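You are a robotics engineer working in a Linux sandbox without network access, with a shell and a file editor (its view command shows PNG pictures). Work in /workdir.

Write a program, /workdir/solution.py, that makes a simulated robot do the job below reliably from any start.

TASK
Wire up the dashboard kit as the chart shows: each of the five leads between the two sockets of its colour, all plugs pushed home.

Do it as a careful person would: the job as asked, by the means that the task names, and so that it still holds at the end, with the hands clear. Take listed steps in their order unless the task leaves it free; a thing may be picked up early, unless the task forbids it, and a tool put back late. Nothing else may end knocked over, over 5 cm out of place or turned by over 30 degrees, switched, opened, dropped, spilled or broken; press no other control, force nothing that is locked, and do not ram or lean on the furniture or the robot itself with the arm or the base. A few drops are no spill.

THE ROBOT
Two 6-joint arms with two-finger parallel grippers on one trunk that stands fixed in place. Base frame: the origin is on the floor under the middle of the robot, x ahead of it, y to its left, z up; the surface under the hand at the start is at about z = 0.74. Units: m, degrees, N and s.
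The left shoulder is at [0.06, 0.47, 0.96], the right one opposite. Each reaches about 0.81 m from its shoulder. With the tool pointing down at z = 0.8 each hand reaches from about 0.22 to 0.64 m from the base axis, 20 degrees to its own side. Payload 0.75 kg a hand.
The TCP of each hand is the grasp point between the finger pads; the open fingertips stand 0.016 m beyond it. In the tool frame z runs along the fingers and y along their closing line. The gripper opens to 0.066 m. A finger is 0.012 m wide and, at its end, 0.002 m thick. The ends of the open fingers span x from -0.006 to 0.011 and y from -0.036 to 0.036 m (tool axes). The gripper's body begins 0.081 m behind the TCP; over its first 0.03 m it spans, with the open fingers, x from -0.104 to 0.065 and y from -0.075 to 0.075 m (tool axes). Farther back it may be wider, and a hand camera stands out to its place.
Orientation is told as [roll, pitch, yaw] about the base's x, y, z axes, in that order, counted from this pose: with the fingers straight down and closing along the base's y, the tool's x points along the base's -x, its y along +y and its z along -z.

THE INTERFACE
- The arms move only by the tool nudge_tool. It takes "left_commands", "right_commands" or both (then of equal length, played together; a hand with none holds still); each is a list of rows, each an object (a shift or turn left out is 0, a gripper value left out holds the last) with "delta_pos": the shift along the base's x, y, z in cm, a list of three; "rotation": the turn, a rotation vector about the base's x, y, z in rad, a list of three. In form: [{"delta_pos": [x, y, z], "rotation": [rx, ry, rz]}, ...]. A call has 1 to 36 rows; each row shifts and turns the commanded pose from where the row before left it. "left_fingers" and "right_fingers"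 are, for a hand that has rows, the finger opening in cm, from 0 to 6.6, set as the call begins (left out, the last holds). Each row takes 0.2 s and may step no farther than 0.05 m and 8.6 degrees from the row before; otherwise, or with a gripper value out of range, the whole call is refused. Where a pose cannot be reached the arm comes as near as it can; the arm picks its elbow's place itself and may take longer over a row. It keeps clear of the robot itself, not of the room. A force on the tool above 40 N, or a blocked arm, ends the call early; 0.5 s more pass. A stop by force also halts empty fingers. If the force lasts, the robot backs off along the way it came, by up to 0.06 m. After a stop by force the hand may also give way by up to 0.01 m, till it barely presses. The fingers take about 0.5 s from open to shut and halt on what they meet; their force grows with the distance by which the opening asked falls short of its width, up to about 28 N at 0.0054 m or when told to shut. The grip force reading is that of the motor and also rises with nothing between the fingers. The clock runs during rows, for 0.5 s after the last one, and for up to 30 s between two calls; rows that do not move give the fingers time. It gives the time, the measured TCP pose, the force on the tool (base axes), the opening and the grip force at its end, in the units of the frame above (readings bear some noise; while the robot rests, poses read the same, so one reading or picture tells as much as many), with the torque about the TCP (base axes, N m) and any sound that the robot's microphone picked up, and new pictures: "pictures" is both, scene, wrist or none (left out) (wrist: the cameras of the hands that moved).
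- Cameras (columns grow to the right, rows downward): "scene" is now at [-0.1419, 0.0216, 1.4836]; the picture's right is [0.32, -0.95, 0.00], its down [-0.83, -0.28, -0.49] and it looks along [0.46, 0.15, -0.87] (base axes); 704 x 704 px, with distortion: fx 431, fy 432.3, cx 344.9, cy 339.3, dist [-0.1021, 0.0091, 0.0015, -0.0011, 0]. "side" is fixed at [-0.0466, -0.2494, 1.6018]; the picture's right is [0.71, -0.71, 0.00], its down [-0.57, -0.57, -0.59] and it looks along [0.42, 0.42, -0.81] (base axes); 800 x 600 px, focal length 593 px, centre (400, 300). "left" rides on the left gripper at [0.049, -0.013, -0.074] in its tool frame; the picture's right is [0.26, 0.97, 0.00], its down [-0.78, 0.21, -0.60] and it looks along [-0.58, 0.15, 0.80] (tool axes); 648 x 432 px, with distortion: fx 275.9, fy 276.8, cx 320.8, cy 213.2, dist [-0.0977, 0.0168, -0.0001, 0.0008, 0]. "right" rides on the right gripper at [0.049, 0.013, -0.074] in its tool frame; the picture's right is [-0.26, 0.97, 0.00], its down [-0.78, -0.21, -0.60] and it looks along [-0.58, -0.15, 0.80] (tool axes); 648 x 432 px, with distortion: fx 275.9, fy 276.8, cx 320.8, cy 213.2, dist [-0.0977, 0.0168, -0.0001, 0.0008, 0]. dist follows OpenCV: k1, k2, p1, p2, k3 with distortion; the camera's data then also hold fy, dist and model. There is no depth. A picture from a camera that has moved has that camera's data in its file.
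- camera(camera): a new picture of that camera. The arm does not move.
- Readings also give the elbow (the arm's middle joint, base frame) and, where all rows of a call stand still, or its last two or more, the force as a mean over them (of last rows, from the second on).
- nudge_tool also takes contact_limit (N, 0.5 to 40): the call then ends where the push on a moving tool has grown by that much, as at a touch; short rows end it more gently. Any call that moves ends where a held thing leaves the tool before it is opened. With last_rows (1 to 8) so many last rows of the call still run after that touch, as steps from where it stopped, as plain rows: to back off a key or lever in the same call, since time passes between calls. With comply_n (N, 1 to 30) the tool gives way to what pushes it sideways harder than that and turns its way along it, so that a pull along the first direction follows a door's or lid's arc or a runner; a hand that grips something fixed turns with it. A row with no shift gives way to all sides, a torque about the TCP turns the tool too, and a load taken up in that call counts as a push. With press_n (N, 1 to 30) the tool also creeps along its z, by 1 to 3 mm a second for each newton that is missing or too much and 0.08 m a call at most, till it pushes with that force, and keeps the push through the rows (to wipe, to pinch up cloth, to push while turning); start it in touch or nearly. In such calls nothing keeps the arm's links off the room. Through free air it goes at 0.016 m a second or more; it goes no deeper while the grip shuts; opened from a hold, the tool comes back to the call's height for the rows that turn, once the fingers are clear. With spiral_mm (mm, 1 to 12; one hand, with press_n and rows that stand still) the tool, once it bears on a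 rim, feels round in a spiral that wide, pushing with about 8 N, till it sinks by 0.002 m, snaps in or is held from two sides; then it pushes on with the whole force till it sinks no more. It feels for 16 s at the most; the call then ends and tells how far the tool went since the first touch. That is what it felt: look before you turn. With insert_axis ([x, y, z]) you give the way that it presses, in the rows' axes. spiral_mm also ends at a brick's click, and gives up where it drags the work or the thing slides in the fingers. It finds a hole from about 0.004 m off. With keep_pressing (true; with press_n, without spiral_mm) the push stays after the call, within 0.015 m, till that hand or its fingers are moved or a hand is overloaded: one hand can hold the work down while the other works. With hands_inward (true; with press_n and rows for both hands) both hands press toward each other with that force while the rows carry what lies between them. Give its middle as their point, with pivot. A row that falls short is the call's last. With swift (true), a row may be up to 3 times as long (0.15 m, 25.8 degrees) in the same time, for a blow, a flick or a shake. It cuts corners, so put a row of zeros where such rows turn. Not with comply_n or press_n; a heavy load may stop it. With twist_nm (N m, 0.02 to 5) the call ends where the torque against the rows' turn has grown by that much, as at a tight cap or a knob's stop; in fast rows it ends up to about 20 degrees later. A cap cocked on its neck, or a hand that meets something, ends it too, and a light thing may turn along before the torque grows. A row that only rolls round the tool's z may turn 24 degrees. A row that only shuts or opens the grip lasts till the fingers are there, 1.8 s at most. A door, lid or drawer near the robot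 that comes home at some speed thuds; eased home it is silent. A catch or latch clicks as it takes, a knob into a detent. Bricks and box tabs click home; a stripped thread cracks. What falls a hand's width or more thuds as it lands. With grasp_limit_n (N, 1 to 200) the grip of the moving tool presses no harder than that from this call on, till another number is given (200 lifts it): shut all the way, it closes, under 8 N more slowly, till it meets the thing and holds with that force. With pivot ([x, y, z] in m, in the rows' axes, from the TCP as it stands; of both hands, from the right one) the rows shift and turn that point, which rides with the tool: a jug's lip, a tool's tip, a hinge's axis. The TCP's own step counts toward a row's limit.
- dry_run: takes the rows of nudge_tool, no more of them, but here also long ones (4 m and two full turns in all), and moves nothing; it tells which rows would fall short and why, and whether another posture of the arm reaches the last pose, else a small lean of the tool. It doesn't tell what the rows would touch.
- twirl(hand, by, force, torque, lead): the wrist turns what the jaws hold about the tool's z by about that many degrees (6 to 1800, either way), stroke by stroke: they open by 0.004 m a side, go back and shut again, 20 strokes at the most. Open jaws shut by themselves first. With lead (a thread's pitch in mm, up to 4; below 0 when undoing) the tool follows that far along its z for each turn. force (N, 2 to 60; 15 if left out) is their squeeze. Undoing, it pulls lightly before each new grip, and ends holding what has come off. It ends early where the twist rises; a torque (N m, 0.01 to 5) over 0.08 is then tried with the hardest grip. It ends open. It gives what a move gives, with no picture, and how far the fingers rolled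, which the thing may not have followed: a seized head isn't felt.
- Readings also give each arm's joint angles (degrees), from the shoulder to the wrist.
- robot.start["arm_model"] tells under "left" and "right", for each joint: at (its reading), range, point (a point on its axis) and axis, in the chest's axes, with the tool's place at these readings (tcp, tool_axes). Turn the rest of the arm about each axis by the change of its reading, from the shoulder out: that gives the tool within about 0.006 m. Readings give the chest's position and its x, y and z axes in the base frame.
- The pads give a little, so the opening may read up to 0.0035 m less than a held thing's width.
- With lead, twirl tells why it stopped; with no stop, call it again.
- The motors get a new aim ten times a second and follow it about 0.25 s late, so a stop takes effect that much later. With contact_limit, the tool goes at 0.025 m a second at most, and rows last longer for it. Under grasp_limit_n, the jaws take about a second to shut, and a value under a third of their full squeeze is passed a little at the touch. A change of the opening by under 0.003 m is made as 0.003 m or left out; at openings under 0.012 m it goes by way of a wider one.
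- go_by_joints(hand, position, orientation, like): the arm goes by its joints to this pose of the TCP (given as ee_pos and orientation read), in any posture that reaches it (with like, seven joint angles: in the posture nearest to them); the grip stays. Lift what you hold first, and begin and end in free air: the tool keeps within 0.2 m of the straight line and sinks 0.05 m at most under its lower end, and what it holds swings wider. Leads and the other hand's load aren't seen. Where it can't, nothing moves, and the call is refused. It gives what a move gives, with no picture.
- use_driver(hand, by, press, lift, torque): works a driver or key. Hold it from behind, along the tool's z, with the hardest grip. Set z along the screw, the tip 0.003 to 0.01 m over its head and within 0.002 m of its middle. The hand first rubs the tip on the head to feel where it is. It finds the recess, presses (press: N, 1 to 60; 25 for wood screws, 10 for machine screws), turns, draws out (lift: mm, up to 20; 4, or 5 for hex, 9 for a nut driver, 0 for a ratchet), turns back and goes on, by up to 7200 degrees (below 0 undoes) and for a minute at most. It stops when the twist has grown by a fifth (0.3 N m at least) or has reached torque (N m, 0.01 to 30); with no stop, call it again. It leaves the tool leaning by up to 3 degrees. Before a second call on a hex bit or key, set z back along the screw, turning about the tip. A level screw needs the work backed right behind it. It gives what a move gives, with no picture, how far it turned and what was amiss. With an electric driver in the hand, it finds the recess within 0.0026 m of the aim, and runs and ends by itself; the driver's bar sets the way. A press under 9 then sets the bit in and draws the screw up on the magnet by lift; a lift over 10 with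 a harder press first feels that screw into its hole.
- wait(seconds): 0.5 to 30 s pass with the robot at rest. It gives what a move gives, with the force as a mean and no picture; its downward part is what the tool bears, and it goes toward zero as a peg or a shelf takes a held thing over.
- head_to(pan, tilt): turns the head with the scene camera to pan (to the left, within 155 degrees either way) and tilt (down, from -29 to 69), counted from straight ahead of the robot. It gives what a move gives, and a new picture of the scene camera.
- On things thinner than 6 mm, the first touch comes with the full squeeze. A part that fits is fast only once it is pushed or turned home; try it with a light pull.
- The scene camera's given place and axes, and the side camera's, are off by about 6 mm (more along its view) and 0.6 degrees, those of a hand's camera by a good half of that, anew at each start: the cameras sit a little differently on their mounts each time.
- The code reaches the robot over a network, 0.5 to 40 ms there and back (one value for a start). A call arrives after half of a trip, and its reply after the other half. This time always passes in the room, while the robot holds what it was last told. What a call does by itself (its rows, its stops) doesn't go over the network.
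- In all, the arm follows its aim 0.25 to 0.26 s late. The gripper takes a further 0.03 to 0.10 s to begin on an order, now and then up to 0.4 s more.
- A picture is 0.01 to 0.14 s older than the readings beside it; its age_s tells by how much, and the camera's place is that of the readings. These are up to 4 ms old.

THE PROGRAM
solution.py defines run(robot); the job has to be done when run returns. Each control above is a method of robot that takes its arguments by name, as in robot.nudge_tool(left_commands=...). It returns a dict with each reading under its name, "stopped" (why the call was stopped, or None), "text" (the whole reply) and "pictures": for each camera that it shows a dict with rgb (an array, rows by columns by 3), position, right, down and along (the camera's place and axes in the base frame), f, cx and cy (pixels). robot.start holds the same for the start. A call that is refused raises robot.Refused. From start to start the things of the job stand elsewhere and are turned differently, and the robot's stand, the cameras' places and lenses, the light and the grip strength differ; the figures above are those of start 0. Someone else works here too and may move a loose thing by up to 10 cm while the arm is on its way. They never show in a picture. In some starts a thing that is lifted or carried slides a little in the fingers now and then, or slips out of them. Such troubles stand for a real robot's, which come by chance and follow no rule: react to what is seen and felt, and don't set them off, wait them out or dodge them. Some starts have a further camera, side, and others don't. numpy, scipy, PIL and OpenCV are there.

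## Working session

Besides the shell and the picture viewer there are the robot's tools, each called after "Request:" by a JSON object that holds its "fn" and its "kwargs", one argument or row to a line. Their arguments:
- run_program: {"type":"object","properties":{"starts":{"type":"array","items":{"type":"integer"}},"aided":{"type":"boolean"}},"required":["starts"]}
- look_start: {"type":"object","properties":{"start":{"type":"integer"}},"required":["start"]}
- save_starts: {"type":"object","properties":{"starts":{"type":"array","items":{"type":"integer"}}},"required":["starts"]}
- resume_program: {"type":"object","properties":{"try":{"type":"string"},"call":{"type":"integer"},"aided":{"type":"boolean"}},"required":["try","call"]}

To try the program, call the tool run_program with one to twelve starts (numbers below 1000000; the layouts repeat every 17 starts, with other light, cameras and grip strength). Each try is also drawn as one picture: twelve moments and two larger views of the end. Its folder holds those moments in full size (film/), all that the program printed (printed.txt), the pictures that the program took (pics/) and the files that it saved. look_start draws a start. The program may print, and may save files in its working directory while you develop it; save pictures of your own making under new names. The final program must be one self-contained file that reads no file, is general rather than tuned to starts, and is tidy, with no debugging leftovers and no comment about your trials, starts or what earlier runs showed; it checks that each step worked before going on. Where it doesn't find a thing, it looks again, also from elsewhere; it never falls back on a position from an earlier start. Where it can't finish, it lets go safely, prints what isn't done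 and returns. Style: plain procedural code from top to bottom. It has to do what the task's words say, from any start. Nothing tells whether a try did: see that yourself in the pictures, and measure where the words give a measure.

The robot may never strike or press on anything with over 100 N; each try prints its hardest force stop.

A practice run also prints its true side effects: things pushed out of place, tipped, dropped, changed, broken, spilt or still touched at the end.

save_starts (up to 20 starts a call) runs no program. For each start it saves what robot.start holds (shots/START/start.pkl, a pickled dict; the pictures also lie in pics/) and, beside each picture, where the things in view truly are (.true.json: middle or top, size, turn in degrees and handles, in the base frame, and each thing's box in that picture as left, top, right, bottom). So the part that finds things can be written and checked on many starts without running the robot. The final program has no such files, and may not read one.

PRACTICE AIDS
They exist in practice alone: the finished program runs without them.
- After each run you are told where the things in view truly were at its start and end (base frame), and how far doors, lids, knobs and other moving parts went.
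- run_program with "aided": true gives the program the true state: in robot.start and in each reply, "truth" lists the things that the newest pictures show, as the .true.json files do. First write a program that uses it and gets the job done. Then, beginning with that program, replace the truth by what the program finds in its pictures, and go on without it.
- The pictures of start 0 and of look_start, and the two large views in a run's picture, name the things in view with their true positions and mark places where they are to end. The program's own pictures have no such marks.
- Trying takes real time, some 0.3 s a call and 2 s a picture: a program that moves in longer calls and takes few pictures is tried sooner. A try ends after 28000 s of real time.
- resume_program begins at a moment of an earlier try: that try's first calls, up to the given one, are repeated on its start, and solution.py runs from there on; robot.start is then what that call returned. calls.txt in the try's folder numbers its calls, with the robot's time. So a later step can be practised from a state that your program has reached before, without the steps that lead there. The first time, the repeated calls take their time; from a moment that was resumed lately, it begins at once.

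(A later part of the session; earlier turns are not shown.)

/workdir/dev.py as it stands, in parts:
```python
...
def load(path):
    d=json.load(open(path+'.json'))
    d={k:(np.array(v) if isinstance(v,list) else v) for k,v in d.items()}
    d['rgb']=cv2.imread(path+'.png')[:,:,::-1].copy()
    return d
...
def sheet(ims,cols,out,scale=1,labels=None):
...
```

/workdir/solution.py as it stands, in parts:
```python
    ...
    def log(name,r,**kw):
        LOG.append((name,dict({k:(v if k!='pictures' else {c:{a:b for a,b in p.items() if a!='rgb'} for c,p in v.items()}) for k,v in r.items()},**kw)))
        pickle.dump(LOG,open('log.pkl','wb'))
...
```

View /workdir/tmp/a.png

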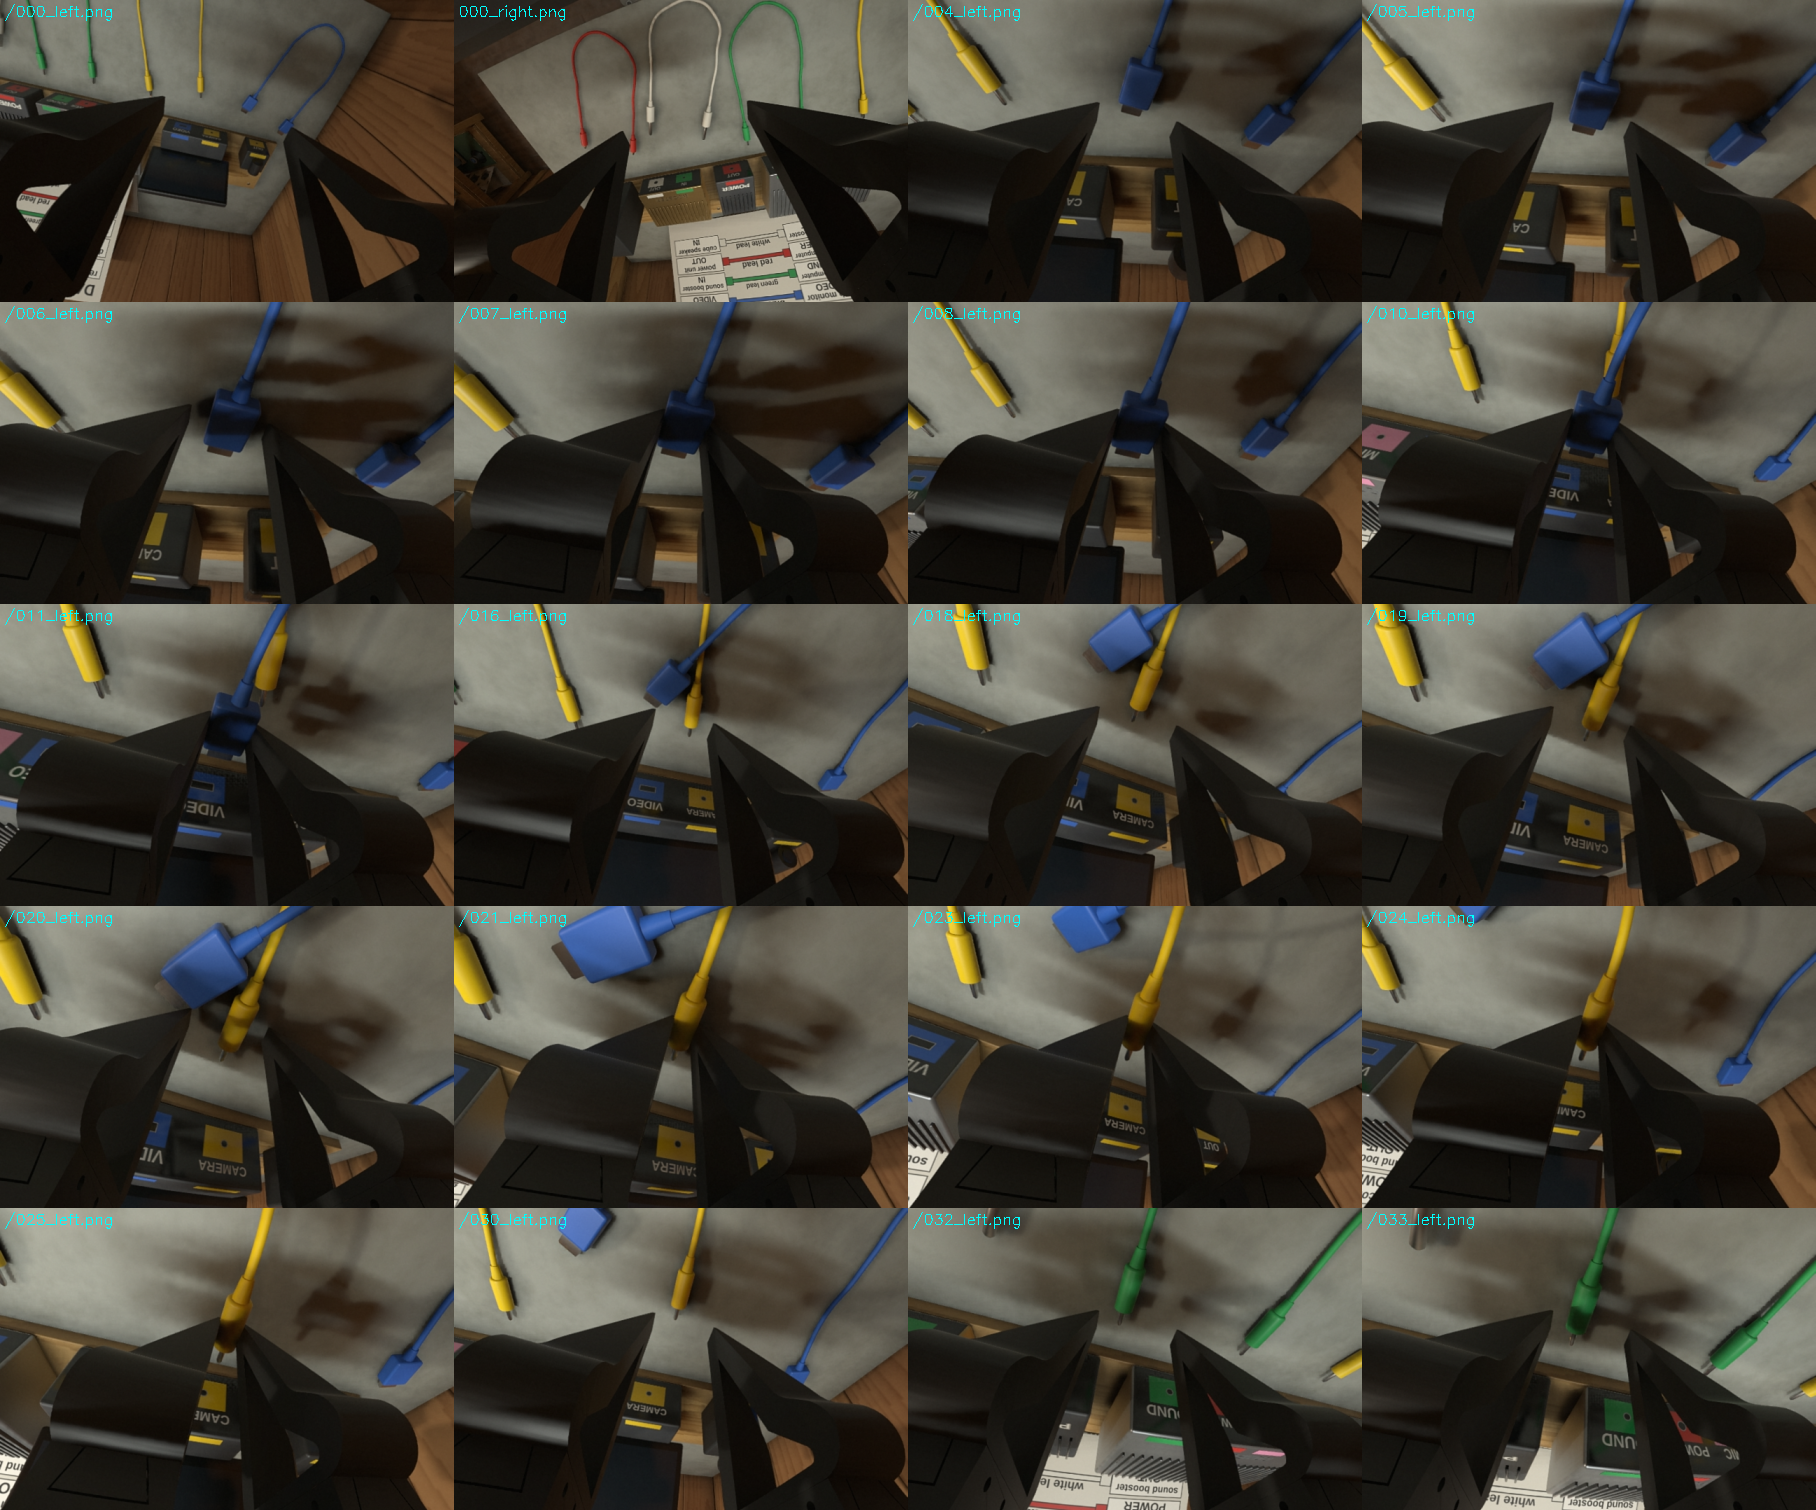

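```bash
cd /workdir && cat runs/005_start11/out.txt | cut -c1-260 | head -90; python -c "
from dev import *
fs=['runs/005_start11/pics/%s.png'%s for s in '010_left 012_left 015_left 017_left 018_left 019_left 047_left 051_left 052_left 065_right 068_right 069_right'.split()]
sheet([cv2.imread(f)[:,:,::-1] for f in fs],3,'tmp/a.png',1,[f[-13:] for f in fs])
"
```

```text
right [ 0.33 -0.35  0.97] err [-0.1  1.3  5.6] [0.6 1.1 0.4] [5.4, 2.6, 1.6] 3.2 None [26.4, -14.7, 0.0, 122.6, -3.7, 63.8, 27.4] 0.0659
left [0.419 0.411 0.838] err [-1.6  0.6  5.3] [-0.1 -0.6 -0. ] [1.0, 0.1, 3.0] 5.3 None [11.6, 9.8, 0.0, 123.5, -7.0, 37.2, 29.8] 0.04
left [0.419 0.411 0.753] err [-0.6 -0.7  5. ] [-0.  -0.4 -0. ] [2.9, -0.8, 2.6] 6.4 None [11.8, 23.6, 0.0, 125.1, -11.4, 22.2, 35.0] 0.04
left [0.419 0.411 0.753] err [ 0.6 -2.7  4.9] [ 0.  -1.  -0.1] [1.5, -2.9, 11.0] 8.1 None [12.2, 23.7, 0.0, 125.2, -12.3, 21.5, 36.2] 0.0106
left [0.419 0.411 0.808] err [ -8.3   0.1 -11.7] [ 0.6  1.2 -0.1] [-0.1, 1.1, -3.8] 9.0 None [12.1, 16.8, 0.0, 125.2, -9.1, 30.6, 32.5] 0.0106
left [0.42   0.5549 0.81  ] err [-6.3 -3.6 -3. ] [ 0.   0.5 -0.1] [-4.5, -1.8, -0.3] 10.6 None [-14.3, 15.5, 0.0, 124.4, 4.7, 31.0, -18.3] 0.0106
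left [0.44   0.5549 0.785 ] err [-7.5 -1.   0.8] [-0.1  0.4 -0.2] [-4.6, -0.9, 1.7] 11.5 None [-13.9, 21.1, 0.0, 120.6, 4.9, 29.2, -18.2] 0.0106
left [0.4725 0.5568 0.786 ] err [-5.  -1.7  1.8] [-0.1 -0.   0.1] [-6.9, 0.2, 1.2] 12.4 None [-12.9, 25.0, 0.0, 112.8, 4.2, 32.5, -16.2] 0.0106
left [0.4701 0.5577 0.785 ] err [-1.6 -2.7  2.2] [ 0.1 -0.   0.1] [-3.6, -1.8, 0.5] 13.1 None [-12.9, 25.2, 0.0, 112.6, 4.3, 32.6, -17.3] 0.0106
left [0.4676 0.5586 0.785 ] err [-0.2 -1.8  2. ] [-0. -0. -0.] [2.3, 0.8, 0.5] 13.9 None [-13.2, 25.2, 0.0, 112.6, 4.5, 32.6, -17.8] 0.0106
left [0.4651 0.5575 0.785 ] err [-2.1 -2.4 -1.3] [-0.3  0.3 -0.2] [3.2, -0.2, -0.5] 14.6 None [-13.2, 25.2, 0.0, 113.5, 5.0, 32.2, -18.4] 0.0106
left [0.4676 0.5584 0.788 ] err [-6.1 -2.7 -4.9] [-0.5  0.5  0. ] [-1.1, -1.1, -1.1] 15.3 None [-13.4, 25.2, 0.0, 113.6, 5.3, 32.2, -18.7] 0.0106
left [0.4819 0.5632 0.7812] err [3.4 2.3 2.3] [ 0.4 -0.5 -0.2] [-12.5, -3.1, 1.0] 35.9 None [-13.9, 28.7, 0.0, 106.7, 4.6, 36.4, -19.1] 0.0299
left [0.4619 0.5632 0.8412] err [12.   4.1 -6.6] [ 0.2 -0.5  0.3] [6.7, 1.2, -4.2] 37.0 None [-14.6, 20.7, 0.0, 107.9, 4.3, 43.1, -18.6] 0.0296
left [0.428 0.515 0.838] err [10.6  7.5 -2.2] [-0.4 -0.2  0.6] [6.4, 1.4, -2.2] 38.1 None [-10.4, 14.1, 0.0, 118.9, 7.6, 38.2, -31.4] 0.0397
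left [0.428 0.515 0.753] err [13.6  6.3 16.7] [-0.1 -2.4  0.2] [-5.2, 1.3, 19.9] 39.2 None [-10.2, 23.5, 0.0, 121.7, 11.9, 23.9, -36.4] 0.0397
left [0.428 0.515 0.753] err [15.2  5.5 16.5] [-0.  -2.9  0.3] [0.4, 0.6, 11.7] 41.0 None [-10.0, 23.6, 0.0, 121.7, 12.4, 23.3, -36.7] 0.0
left [0.428 0.515 0.808] err [ 4.3  3.6 -6.9] [-0.5 -0.1  0.2] [-1.2, -0.4, -4.2] 41.9 None [-10.0, 18.2, 0.0, 121.5, 9.1, 31.7, -33.2] 0.0
left [0.42   0.3949 0.81  ] err [ 5.7  7.8 -1.8] [ 1.  -0.4  0.6] [-1.4, 1.4, -2.1] 43.4 None [12.2, 16.2, 0.0, 123.0, -6.3, 31.1, 17.7] 0.0
left [0.44   0.3949 0.785 ] err [5.8 6.6 7.2] [ 0.9 -1.4  0.7] [-4.5, 1.1, 2.5] 44.3 None [11.7, 20.8, 0.0, 119.5, -6.7, 28.8, 17.8] 0.0
left [0.4791 0.2728 0.814 ] err [7.3 8.6 6. ] [ 1.3 -1.7  0.4] [-6.0, 3.4, 1.3] 45.8 None [27.5, 28.6, 0.0, 98.1, -12.1, 45.5, 49.7] 0.0
left [0.5183 0.1507 0.843 ] err [-25.1 110.9 -23.4] [ 6.   4.  -4.5] [-10.1, 6.1, 13.5] 47.0 stopped in row 4 (left hand): the force on the tool passed its limit at 51 N (the readings are from after the stop); the commanded pose is now the measured one [30.4, 
left [0.5323 0.1395 0.8486] err [-39.5 116.5 -30.4] [ 1.3  2.4 -0.7] [5.6, -4.8, -0.2] 48.1 stopped in row 4 (left hand): the force on the tool passed its limit at 41 N (the readings are from after the stop); the commanded pose is now the measured one [30.9, 3
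left [0.5319 0.1339 0.8472] err [-37.4 117.8 -28. ] [2.9 3.4 2.1] [1.9, -3.1, 6.9] 49.2 stopped in row 3 (left hand): the force on the tool passed its limit at 44 N (the readings are from after the stop); the commanded pose is now the measured one [31.4, 41.3,
left [0.5336 0.1296 0.8482] err [-38.3 116.2 -28.9] [2.6 2.9 1.9] [4.2, -4.7, 6.3] 50.3 stopped in row 3 (left hand): the force on the tool passed its limit at 45 N (the readings are from after the stop); the commanded pose is now the measured one [32.1, 45.2,
left [0.5741 0.2314 0.8407] err [ 1.5 -0.8  6.5] [-0.2 -0.7  0.1] [-1.2, 0.4, 0.5] 73.8 None [29.1, 69.2, 0.0, 15.2, -12.5, 105.0, 52.3] 0.0301
left [0.5541 0.2314 0.9007] err [  1.    2.4 -23.2] [ 1.2  1.9 -0.1] [12.3, -6.9, -2.2] 74.9 None [29.8, 60.7, 0.0, 26.7, -12.4, 105.0, 52.9] 0.0301
left [0.447 0.103 0.838] err [ -0.3   5.5 -20.8] [2.2 1.7 0.5] [7.2, -7.3, -3.1] 76.7 None [46.0, 41.9, 0.0, 73.5, -8.9, 61.1, 53.3] 0.04
left [0.447 0.103 0.753] err [2.1 1.2 5.8] [0.2 0.  0. ] [-2.9, 1.6, 12.2] 77.8 None [46.1, 47.2, 0.0, 76.1, -9.9, 50.8, 54.9] 0.0394
left [0.447 0.103 0.753] err [ 2.1 -1.7  5.6] [-0.3 -0.5  0. ] [0.7, -4.5, 10.3] 79.6 None [46.3, 47.2, 0.0, 76.2, -10.1, 49.9, 55.3] 0.0106
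left [0.447 0.103 0.808] err [ -4.5   7.3 -23.7] [2.1 1.5 0.1] [1.1, -1.2, -3.4] 80.5 None [46.3, 44.2, 0.0, 76.2, -9.6, 56.0, 54.2] 0.0106
left [0.42   0.1549 0.81  ] err [ -2.6   3.1 -16.3] [1.7 1.5 0.3] [5.3, -5.3, -2.9] 81.4 None [44.1, 34.4, 0.0, 93.0, -9.5, 48.1, 50.3] 0.0106
left [0.44   0.1549 0.785 ] err [-3.6  3.8 -0.4] [0.7 0.5 0.1] [-4.7, 4.8, 1.3] 82.3 None [42.4, 36.8, 0.0, 90.8, -9.5, 46.3, 48.7] 0.0106
left [0.4743 0.1478 0.788 ] err [-2.   3.  -1.1] [0.3 0.1 0.4] [-6.7, 4.0, 1.7] 83.2 None [40.2, 41.3, 0.0, 81.4, -8.5, 50.1, 44.6] 0.0106
left [0.4727 0.1487 0.788 ] err [ 0.1  1.9 -1.2] [0.3 0.1 0.4] [-2.3, 1.1, 1.8] 84.0 None [40.2, 41.4, 0.0, 81.2, -8.5, 50.2, 44.6] 0.0106
left [0.47   0.1506 0.789 ] err [-0.7  3.  -5.9] [0.7 0.6 0.4] [3.3, -2.5, 0.4] 84.7 None [40.2, 41.4, 0.0, 82.0, -8.5, 50.1, 44.6] 0.0106
left [0.4713 0.1495 0.793 ] err [-2.7  4.8 -9.9] [0.9 0.8 0.5] [-3.7, 1.9, 0.1] 85.4 None [40.2, 41.4, 0.0, 82.0, -8.5, 50.4, 44.6] 0.0106
left [0.4736 0.1474 0.797 ] err [-3.1  5.4 -9.4] [1.1 0.9 0.2] [-3.6, 4.0, -1.7] 86.2 None [40.2, 41.4, 0.0, 81.0, -8.4, 51.5, 44.1] 0.0106
left [0.4901 0.1488 0.8083] err [0.1 0.2 0. ] [0. 0. 0.] [1.6, -2.3, 2.5] 101.5 None [38.0, 45.4, 0.0, 68.2, -3.7, 64.6, 37.3] 0.0294
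left [0.4701 0.1488 0.8683] err [  4.    0.9 -13.9] [ 0.5  0.4 -0.1] [7.3, -6.3, -1.6] 102.6 None [39.0, 39.4, 0.0, 70.1, -3.7, 69.4, 38.0] 0.0298
left [0.35 0.4  0.9 ] err [ 3.  -3.8  4.3] [-0.3  0.4 -0. ] [5.7, -1.7, -0.2] 105.1 None [14.8, -5.0, 0.0, 127.4, -1.2, 53.1, 15.3] 0.0298
right [ 0.3675 -0.0453  0.834 ] err [-1.8 -5.5  3.1] [0.  0.1 0.8] [-4.0, -8.6, 0.8] 108.1 None [61.3, 38.7, 0.0, 77.4, -22.2, 62.4, 90.6] 0.04
right [ 0.3675 -0.0453  0.749 ] err [ 0.1 -3.5  9.6] [ 0.4 -0.2  0.7] [0.4, 2.1, 3.2] 109.2 None [61.2, 47.1, 0.0, 78.4, -24.7, 53.4, 95.3] 0.0398
right [ 0.3675 -0.0453  0.749 ] err [ 0.7 -2.9  9.6] [ 0.6 -0.4  0.6] [-0.9, -0.9, 6.5] 110.9 None [61.3, 47.2, 0.0, 78.3, -25.0, 53.2, 95.6] 0.0126
right [ 0.3675 -0.0453  0.804 ] err [ -3.4 -10.6 -16.8] [-1.8  0.7  0.5] [2.6, 1.5, -2.8] 111.8 None [61.3, 43.9, 0.0, 78.3, -23.5, 58.7, 92.9] 0.0126
right [ 0.42   -0.0901  0.81  ] err [ -4.8  -5.2 -11.2] [-1.5  1.4  0.4] [5.9, 8.2, -3.3] 113.1 None [52.5, 38.1, 0.0, 86.6, -21.5, 46.8, 65.4] 0.0126
right [ 0.44   -0.0901  0.785 ] err [-4.4 -5.3  5.8] [-0.4  0.6  0.5] [-5.0, -6.0, -0.3] 114.0 None [50.5, 40.4, 0.0, 84.3, -21.4, 44.9, 63.8] 0.0126
right [ 0.461  -0.0772  0.782 ] err [-4.8 -4.4  5.1] [-0.   0.4  0.6] [-5.8, -6.8, 0.5] 114.8 None [49.7, 44.5, 0.0, 77.0, -20.1, 47.2, 61.3] 0.0126
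right [ 0.4621 -0.0793  0.782 ] err [-3.8 -3.3  4.7] [-0.   0.4  0.5] [-6.2, -5.3, 1.4] 115.5 None [49.4, 44.7, 0.0, 76.7, -20.0, 47.3, 61.0] 0.0126
right [ 0.4611 -0.0794  0.783 ] err [-2.5 -3.3  3.7] [-0.   0.4  0.5] [-2.4, -3.1, 1.3] 116.2 None [49.4, 44.7, 0.0, 76.7, -20.0, 47.3, 61.0] 0.0126
right [ 0.4592 -0.0795  0.784 ] err [-0.9 -3.   2.6] [-0.   0.5  0.5] [1.7, 2.2, 0.3] 117.0 None [49.4, 44.7, 0.0, 76.6, -20.0, 47.3, 61.1] 0.0126
right [ 0.4582 -0.0806  0.785 ] err [-1.3 -3.3 -0.3] [-0.2  0.7  0.4] [3.2, 4.0, 0.4] 117.7 None [49.4, 44.8, 0.0, 77.0, -20.0, 47.3, 61.2] 0.0126
right [ 0.4814 -0.0849  0.7847] err [ 0.2  0.2 -0.1] [0.1 0.  0. ] [3.1, 2.6, 0.0] 124.4 None [47.1, 48.1, 0.0, 70.1, -17.4, 50.6, 55.4] 0.0296
right [ 0.4614 -0.0849  0.8447] err [  1.6  -0.5 -13.7] [-0.3  0.5 -0.1] [6.6, 7.3, -2.3] 125.5 None [48.5, 41.5, 0.0, 72.8, -16.6, 55.3, 55.4] 0.0296
```

View /workdir/tmp/a.png

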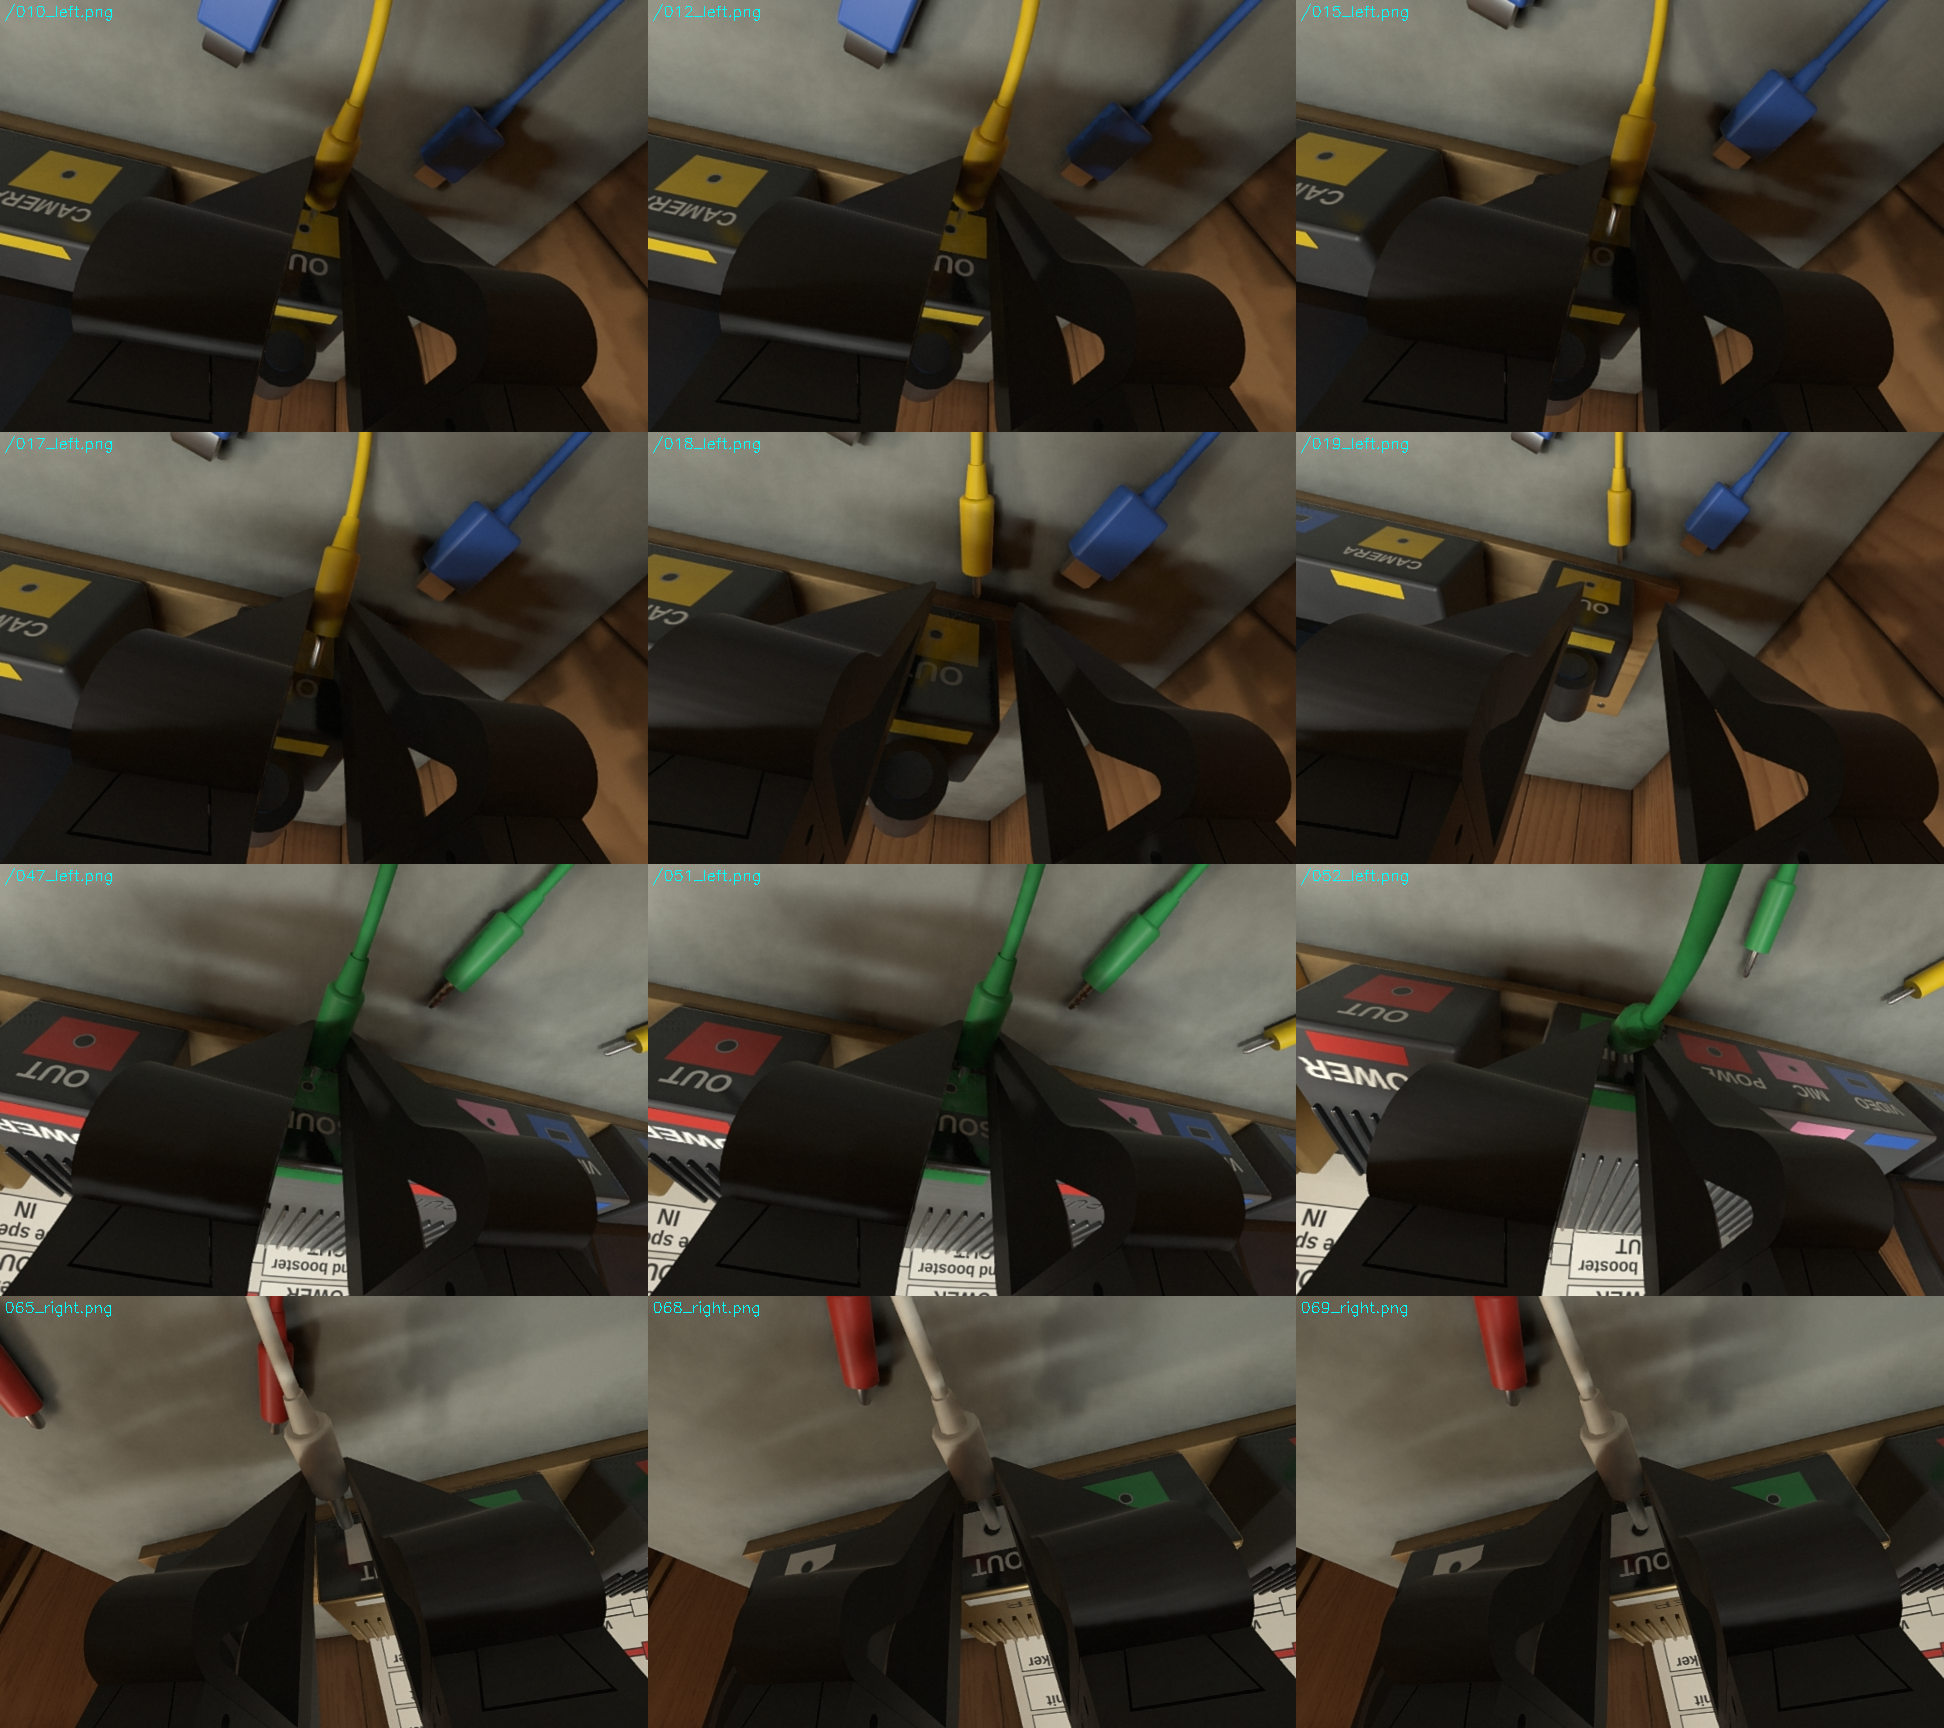

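```bash
cd /workdir && cat an1.py; sed -n '/log(.start.,st)/,$p' solution.py; python an1.py runs/006_start11 2>&1 | head -90; grep -il "click\|sound\|thud" runs/*/calls.txt; python - <<'E'
import pickle
L=pickle.load(open('runs/005_start11/log.pkl','rb'))
for n,r in L:
    t=r.get('text','')
    if n!='go' and n!='start': print(n,t[:420].replace('\n',' | '));print()
E
```

```text
from dev import *
import sys
L=pickle.load(open(sys.argv[1]+'/log.pkl','rb'))
M=L[0][1]['arm_model'];h='left';S={};E=[];W=[]
for n,r in L[1:]:
    if 'tag' not in r: continue
    q=np.array(r[h+'_joint angles'])[J]
    qc,_=ik(M[h],*r['cmd'],q);qm,_=ik(M[h],*pose(r,h),q);Jm=fk(M[h],qm,jac=True)[2]
    w=np.r_[r.get(h+'_mean force',r[h+'_wrist_force']),r[h+'_ft_torque']]
    if r['tag'][0]=='sweep': S.setdefault(r['tag'][1],[]).append((qc,qm));E.append(np.radians(qm-qc));W.append(w);J0=Jm
    else: print(r['tag'][1],(pose(r,h)[0]*1000).round(1),'e',(qm-qc).round(1),'w',w,'tau',(Jm.T@w).round(1))
for j,v in S.items():
    v=np.array(v);print(j,'q ',' '.join('%.2f'%x for x in v[:,1,j]-v[0,1,j]));print('  e',' '.join('%.2f'%x for x in v[:,1,j]-v[:,0,j]))
A=np.linalg.lstsq(np.c_[E,np.ones(len(E))],np.array(W),rcond=None)[0][:6].T;print(A.round(0));print((J0.T@A).round(0))
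    log('start',st)
    go('right',[0.33,-0.35,0.97],ori(0,10))
    h='left';m=st['arm_model'][h];rng=np.random.default_rng(0)
    go(h,[0.44,0.33,0.83],ori(0,10),left_fingers=0)
    r=go(h,[0.45,0.33,0.80],ori(0,10))
    q=ik(m,*cmd[h],np.array(r['left_joint angles'])[J])[0]
    for j in range(6):
        st_=[.25,.3,.25,.25,.25,.25][j];n=[5,12,9,5,6,5][j]
        for d in [1]*n+[-1]*(n+n//2)+[1]*(n//2):
            q[j]+=d*st_*(-1 if j==1 else 1);go(h,*fk(m,q));LOG[-1][1]['tag']=('sweep',j)
    # push on the computer's face and on the table
    for name,p0,d in (('x',[0.475,0.27,0.80],[1,0,0]),('z',[0.46,0.33,0.775],[0,0,-1])):
        go(h,np.array(p0)+[-.02,0,0.01],ori(0,10))
        for s in list(range(0,50,5))+list(range(50,-1,-10)):
            r=go(h,np.array(p0)+np.array(d)*s/1000,ori(0,10),hold=3);LOG[-1][1]['tag']=('push',name)
            if np.linalg.norm(r['left_wrist_force'])>31:break
        go(h,np.array(p0)+[-.02,0,0.01],ori(0,10))
    log('end',r)
x [470.2 269.8 799.8] e [ 0.5 -0.7  1.5 -0.7 -1.1  1. ] w [-5.62  2.85  1.   -0.1  -0.15 -0.01] tau [-0.   0.4  2.   0.1  1.   0. ]
x [474.4 269.5 800.2] e [ 0.5 -0.9  1.6 -0.8 -1.1  1.1] w [-6.01  2.62  0.85 -0.05 -0.15 -0.04] tau [ 0.2  0.5  2.2  0.1  1.1 -0. ]
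x [479.6 269.5 799.9] e [ 0.5 -0.8  1.5 -0.8 -0.9  1. ] w [-5.69  2.97  0.85 -0.08 -0.18 -0.05] tau [-0.1  0.4  2.1  0.   1.  -0. ]
x [485.3 269.5 800.2] e [ 0.5 -0.8  1.5 -0.7 -1.1  0.8] w [-6.06  2.62  1.09 -0.06 -0.19 -0.04] tau [ 0.1  0.3  2.1  0.1  1.1 -0. ]
x [488.5 270.5 800.2] e [ 0.5 -1.   1.9 -0.7 -1.   0.9] w [-7.66  3.32  1.54 -0.06 -0.23 -0.02] tau [ 0.1  0.4  2.6  0.1  1.4 -0. ]
x [488.8 270.5 800. ] e [ 0.7 -1.2  2.1 -0.4 -0.1  0.5] w [-20.15   7.41   9.97  -0.25  -0.42  -0.12] tau [ 1.  -1.8  5.1  0.4  3.4 -0.1]
x [488.9 270.5 800. ] e [ 0.9 -1.4  2.5 -0.2  0.7  0.3] w [-30.95  11.32  14.79  -0.37  -0.56  -0.22] tau [ 1.5 -2.4  7.9  0.6  5.4 -0.2]
z [453.7 330.4 776.8] e [ 0.4 -1.   1.6 -0.7 -0.6  0.8] w [-4.97  1.71  1.54 -0.04 -0.07  0.  ] tau [0.  0.2 1.8 0.1 0.9 0. ]
z [453.4 330.5 771.7] e [ 0.4 -1.   1.5 -0.5 -0.4  0.6] w [-4.64  1.63  2.53  0.1   0.16  0.03] tau [-0.   0.1  1.7  0.   1.1  0. ]
z [453.6 331.  766. ] e [ 0.3 -0.9  1.4 -0.4 -0.4  0.4] w [-4.54  1.57  2.83  0.04  0.19  0.04] tau [-0.  -0.1  1.6  0.1  1.   0. ]
z [454.2 331.1 761.1] e [ 0.2 -0.8  1.3 -0.4 -0.3  0.2] w [-3.88  1.39  2.42  0.05  0.18  0.01] tau [-0.  -0.   1.4  0.1  0.9  0. ]
z [454.9 330.9 757.9] e [ 0.2 -1.   1.3 -0.5 -0.3  0.4] w [-6.3   2.39  6.49  0.    0.18  0.  ] tau [-0.1 -1.2  1.7  0.1  1.3 -0. ]
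z [455.2 330.9 757.7] e [ 0.2 -1.7  1.3 -0.3  0.5  0.2] w [-13.25   4.04  19.26   0.09   0.44   0.  ] tau [ 0.2 -4.8  2.2  0.1  2.5 -0. ]
z [455.3 330.9 757.5] e [ 0.2 -2.5  1.4 -0.3  1.   0.1] w [-19.77   6.06  30.6    0.15   0.75   0.01] tau [ 0.3 -7.9  3.   0.2  3.8 -0. ]
0 q  0.00 0.48 0.62 0.74 0.85 0.89 0.78 0.72 0.40 0.10 -0.10 -0.48 -0.36 -0.15
  e 0.02 0.25 0.13 0.01 -0.13 0.16 0.30 0.49 0.41 0.37 0.42 0.29 0.16 0.12
1 q  0.00 -0.05 -0.07 -0.07 -0.08 -0.14 -0.54 -0.71 -0.98 -1.34 -1.48 -1.81 -1.84 -1.88 -1.88 -1.88 -1.84 -1.85 -1.85 -1.63 -1.33 -1.02 -0.94 -0.61 -0.24 0.23 0.59 0.80 1.09 1.32 1.35 1.34 1.35 1.40 1.41 1.39
  e 0.01 0.25 0.53 0.83 1.12 1.36 1.27 1.40 1.42 1.36 1.53 1.50 1.17 0.83 0.52 0.22 -0.04 -0.34 -0.65 -0.72 -0.72 -0.71 -0.93 -0.90 -0.83 -0.66 -0.61 -0.70 -0.71 -0.78 -0.45 -0.16 0.16 0.51 0.82 1.10
2 q  0.00 0.40 0.84 0.95 1.05 1.51 1.68 1.78 2.18 2.18 1.96 1.78 1.71 1.46 1.22 0.80 0.67 0.48 0.15 -0.05 -0.37 -0.52 -0.59 -0.62 -0.60 -0.34
  e 0.49 0.64 0.83 0.69 0.54 0.75 0.67 0.52 0.67 0.92 0.95 1.02 1.21 1.20 1.21 1.05 1.16 1.22 1.14 1.19 1.12 1.23 0.90 0.62 0.40 0.40
3 q  0.00 -0.00 0.53 0.69 1.32 1.31 1.31 0.74 0.74 -0.10 -0.07 -0.06 -0.06 -0.08
  e -0.67 -0.92 -0.64 -0.73 -0.35 -0.11 0.14 -0.19 0.06 -0.52 -0.24 0.01 -0.24 -0.51
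4 q  0.00 0.18 0.18 0.79 0.80 0.78 0.87 0.86 0.99 0.74 0.76 0.18 0.09 -0.28 -0.23 -0.21 -0.33 -0.27
  e -0.70 -0.77 -1.02 -0.67 -0.90 -1.17 -0.83 -0.59 -0.22 -0.22 0.06 -0.28 -0.11 -0.23 0.06 -0.16 -0.53 -0.72
5 q  0.00 1.01 1.10 1.10 2.16 2.17 1.22 1.20 1.23 0.18 0.15 -0.67 -0.70 0.14
  e -0.19 0.56 0.41 0.15 0.97 1.22 0.52 0.76 1.04 0.23 0.46 -0.12 -0.39 0.20
[[ -10.  137. -335.  -43. -222.    9.]
 [-191.  -44.  161.  -16.   78.   22.]
 [ -42. -171.  -65.   49.   33.   35.]
 [  -7.   -1.   -2.   -1.    4.   -0.]
 [  -8.    0.    0.    2.    7.    4.]
 [   3.    1.    3.    3.    0.    3.]]
[[ 72.  -3. -19.   9.   0. -13.]
 [ -3.  46.  87. -13.  33. -11.]
 [-26. -19. 169.   4.  98.  -5.]
 [ 25.   0.   4.   7.   2.   0.]
 [-24. -23.  75.   6.  53.   3.]
 [  5.   1.   3.   3.  -1.   3.]]
press time: 33.4 | left_ee_pos: [0.4819, 0.5631, 0.7812] | left_orientation: [-0.8, -8.3, -1.3] | left_wrist_force: [-16.5, -4.9, 1.2] | left_mean force: [-14.55, 0.71, 1.71] | left_ft_torque: [0.04, -0.14, -0.03] | left_finger_gap: 0.0106 | left_grip_force: 33.1 | left_joint angles: [-13.8, 28.7, 0.0, 107.3, 4.9, 36.4, -19.0] | left_elbow: [0.251, 0.517, 1.195] | right_ee_pos: [0.3291, -0.3506, 0.9763] | right_orientation: [0.7, -9.3, 0.1] | rig

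after time: 34.5 | left_ee_pos: [0.4819, 0.5632, 0.7812] | left_orientation: [-0.8, -8.3, -1.3] | left_wrist_force: [-16.0, -5.5, 1.1] | left_mean force: [-16.78, -5.34, 0.82] | left_ft_torque: [0.09, -0.14, -0.08] | left_finger_gap: 0.0106 | left_grip_force: 33.1 | left_joint angles: [-13.8, 28.7, 0.0, 107.2, 5.0, 36.4, -19.0] | left_elbow: [0.2512, 0.517, 1.1939] | right_ee_pos: [0.3291, -0.3506, 0.9763] | right_orientation: [0.7, -9.3, 0.1] | 

press time: 70.8 | left_ee_pos: [0.574, 0.2313, 0.8405] | left_orientation: [15.5, -3.8, 24.7] | left_wrist_force: [-4.8, 2.0, 1.3] | left_mean force: [-13.34, 4.83, 1.44] | left_ft_torque: [-0.1, -0.06, -0.01] | left_finger_gap: 0.0 | left_grip_force: 0.1 | left_joint angles: [29.1, 69.2, 0.0, 16.7, -12.4, 104.3, 52.4] | left_elbow: [0.323, 0.3229, 1.0109] | left hand out of reach, approached as far as the arm can: row 8 (row 8: joint 2 at i

after time: 72.0 | left_ee_pos: [0.5741, 0.2314, 0.8407] | left_orientation: [15.4, -3.8, 24.8] | left_wrist_force: [-4.2, 2.3, 0.3] | left_mean force: [-4.48, 2.47, 1.02] | left_ft_torque: [-0.11, -0.08, -0.03] | left_finger_gap: 0.0 | left_grip_force: 0.0 | left_joint angles: [29.1, 69.2, 0.0, 16.7, -12.4, 104.3, 52.4] | left_elbow: [0.323, 0.3229, 1.0109] | right_ee_pos: [0.3294, -0.3511, 0.9762] | right_orientation: [0.7, -9.5, 0.2] | right_w

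press time: 99.0 | left_ee_pos: [0.4901, 0.1488, 0.8083] | left_orientation: [1.6, -3.4, -2.2] | left_wrist_force: [-2.1, 1.4, 0.0] | left_mean force: [-17.46, 2.64, 2.25] | left_ft_torque: [-0.09, -0.04, 0.01] | left_finger_gap: 0.0107 | left_grip_force: 33.3 | left_joint angles: [38.0, 45.4, 0.0, 68.2, -3.6, 64.6, 37.4] | left_elbow: [0.261, 0.3128, 1.128] | right_ee_pos: [0.3294, -0.3512, 0.9763] | right_orientation: [0.7, -9.6, 0.2] | right_w

after time: 100.2 | left_ee_pos: [0.4901, 0.1488, 0.8083] | left_orientation: [1.6, -3.4, -2.2] | left_wrist_force: [-0.6, 1.9, -0.3] | left_mean force: [-1.5, 1.07, -0.32] | left_ft_torque: [-0.1, -0.04, 0.02] | left_finger_gap: 0.0107 | left_grip_force: 33.3 | left_joint angles: [38.0, 45.4, 0.0, 68.2, -3.7, 64.6, 37.4] | left_elbow: [0.261, 0.3128, 1.128] | right_ee_pos: [0.3293, -0.3512, 0.9763] | right_orientation: [0.7, -9.6, 0.2] | right_w

press time: 121.9 | left_ee_pos: [0.3517, 0.3972, 0.9046] | left_orientation: [-0.5, -4.8, 0.2] | left_wrist_force: [-0.2, -0.2, 0.6] | left_mean force: [2.44, -0.76, -1.38] | left_ft_torque: [0.03, -0.08, -0.04] | left_finger_gap: 0.0298 | left_grip_force: 0.2 | left_joint angles: [14.5, -5.5, 0.0, 127.8, -0.9, 52.9, 15.1] | left_elbow: [0.0899, 0.4619, 1.2639] | right_ee_pos: [0.4815, -0.0849, 0.7847] | right_orientation: [-0.7, -18.1, 1.5] | r

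after time: 123.0 | left_ee_pos: [0.3517, 0.3973, 0.9046] | left_orientation: [-0.5, -4.8, 0.2] | left_wrist_force: [-1.4, -1.5, -0.6] | left_mean force: [-0.56, -0.23, -0.33] | left_ft_torque: [0.02, -0.07, -0.01] | left_finger_gap: 0.0298 | left_grip_force: 0.1 | left_joint angles: [14.5, -5.5, 0.0, 127.8, -0.9, 52.9, 15.1] | left_elbow: [0.0899, 0.4619, 1.2639] | right_ee_pos: [0.4814, -0.0849, 0.7847] | right_orientation: [-0.8, -18.2, 1.5]
```

```bash
cd /workdir && python -c "
from dev import *
fs=['runs/004_start11/pics/%s.png'%s for s in '004_left 016_left 048_right'.split()]+['shots/3/pics/000_left.png']
ims=[]
for f in fs:
    i=cv2.imread(f)[:,:,::-1].astype(np.float32)/255
    ims.append((i**0.5*255).astype(np.uint8)[110:400,120:520])
sheet(ims,2,'tmp/a.png',2.4,[f[-13:] for f in fs])
"
```

```text
(no output)
```

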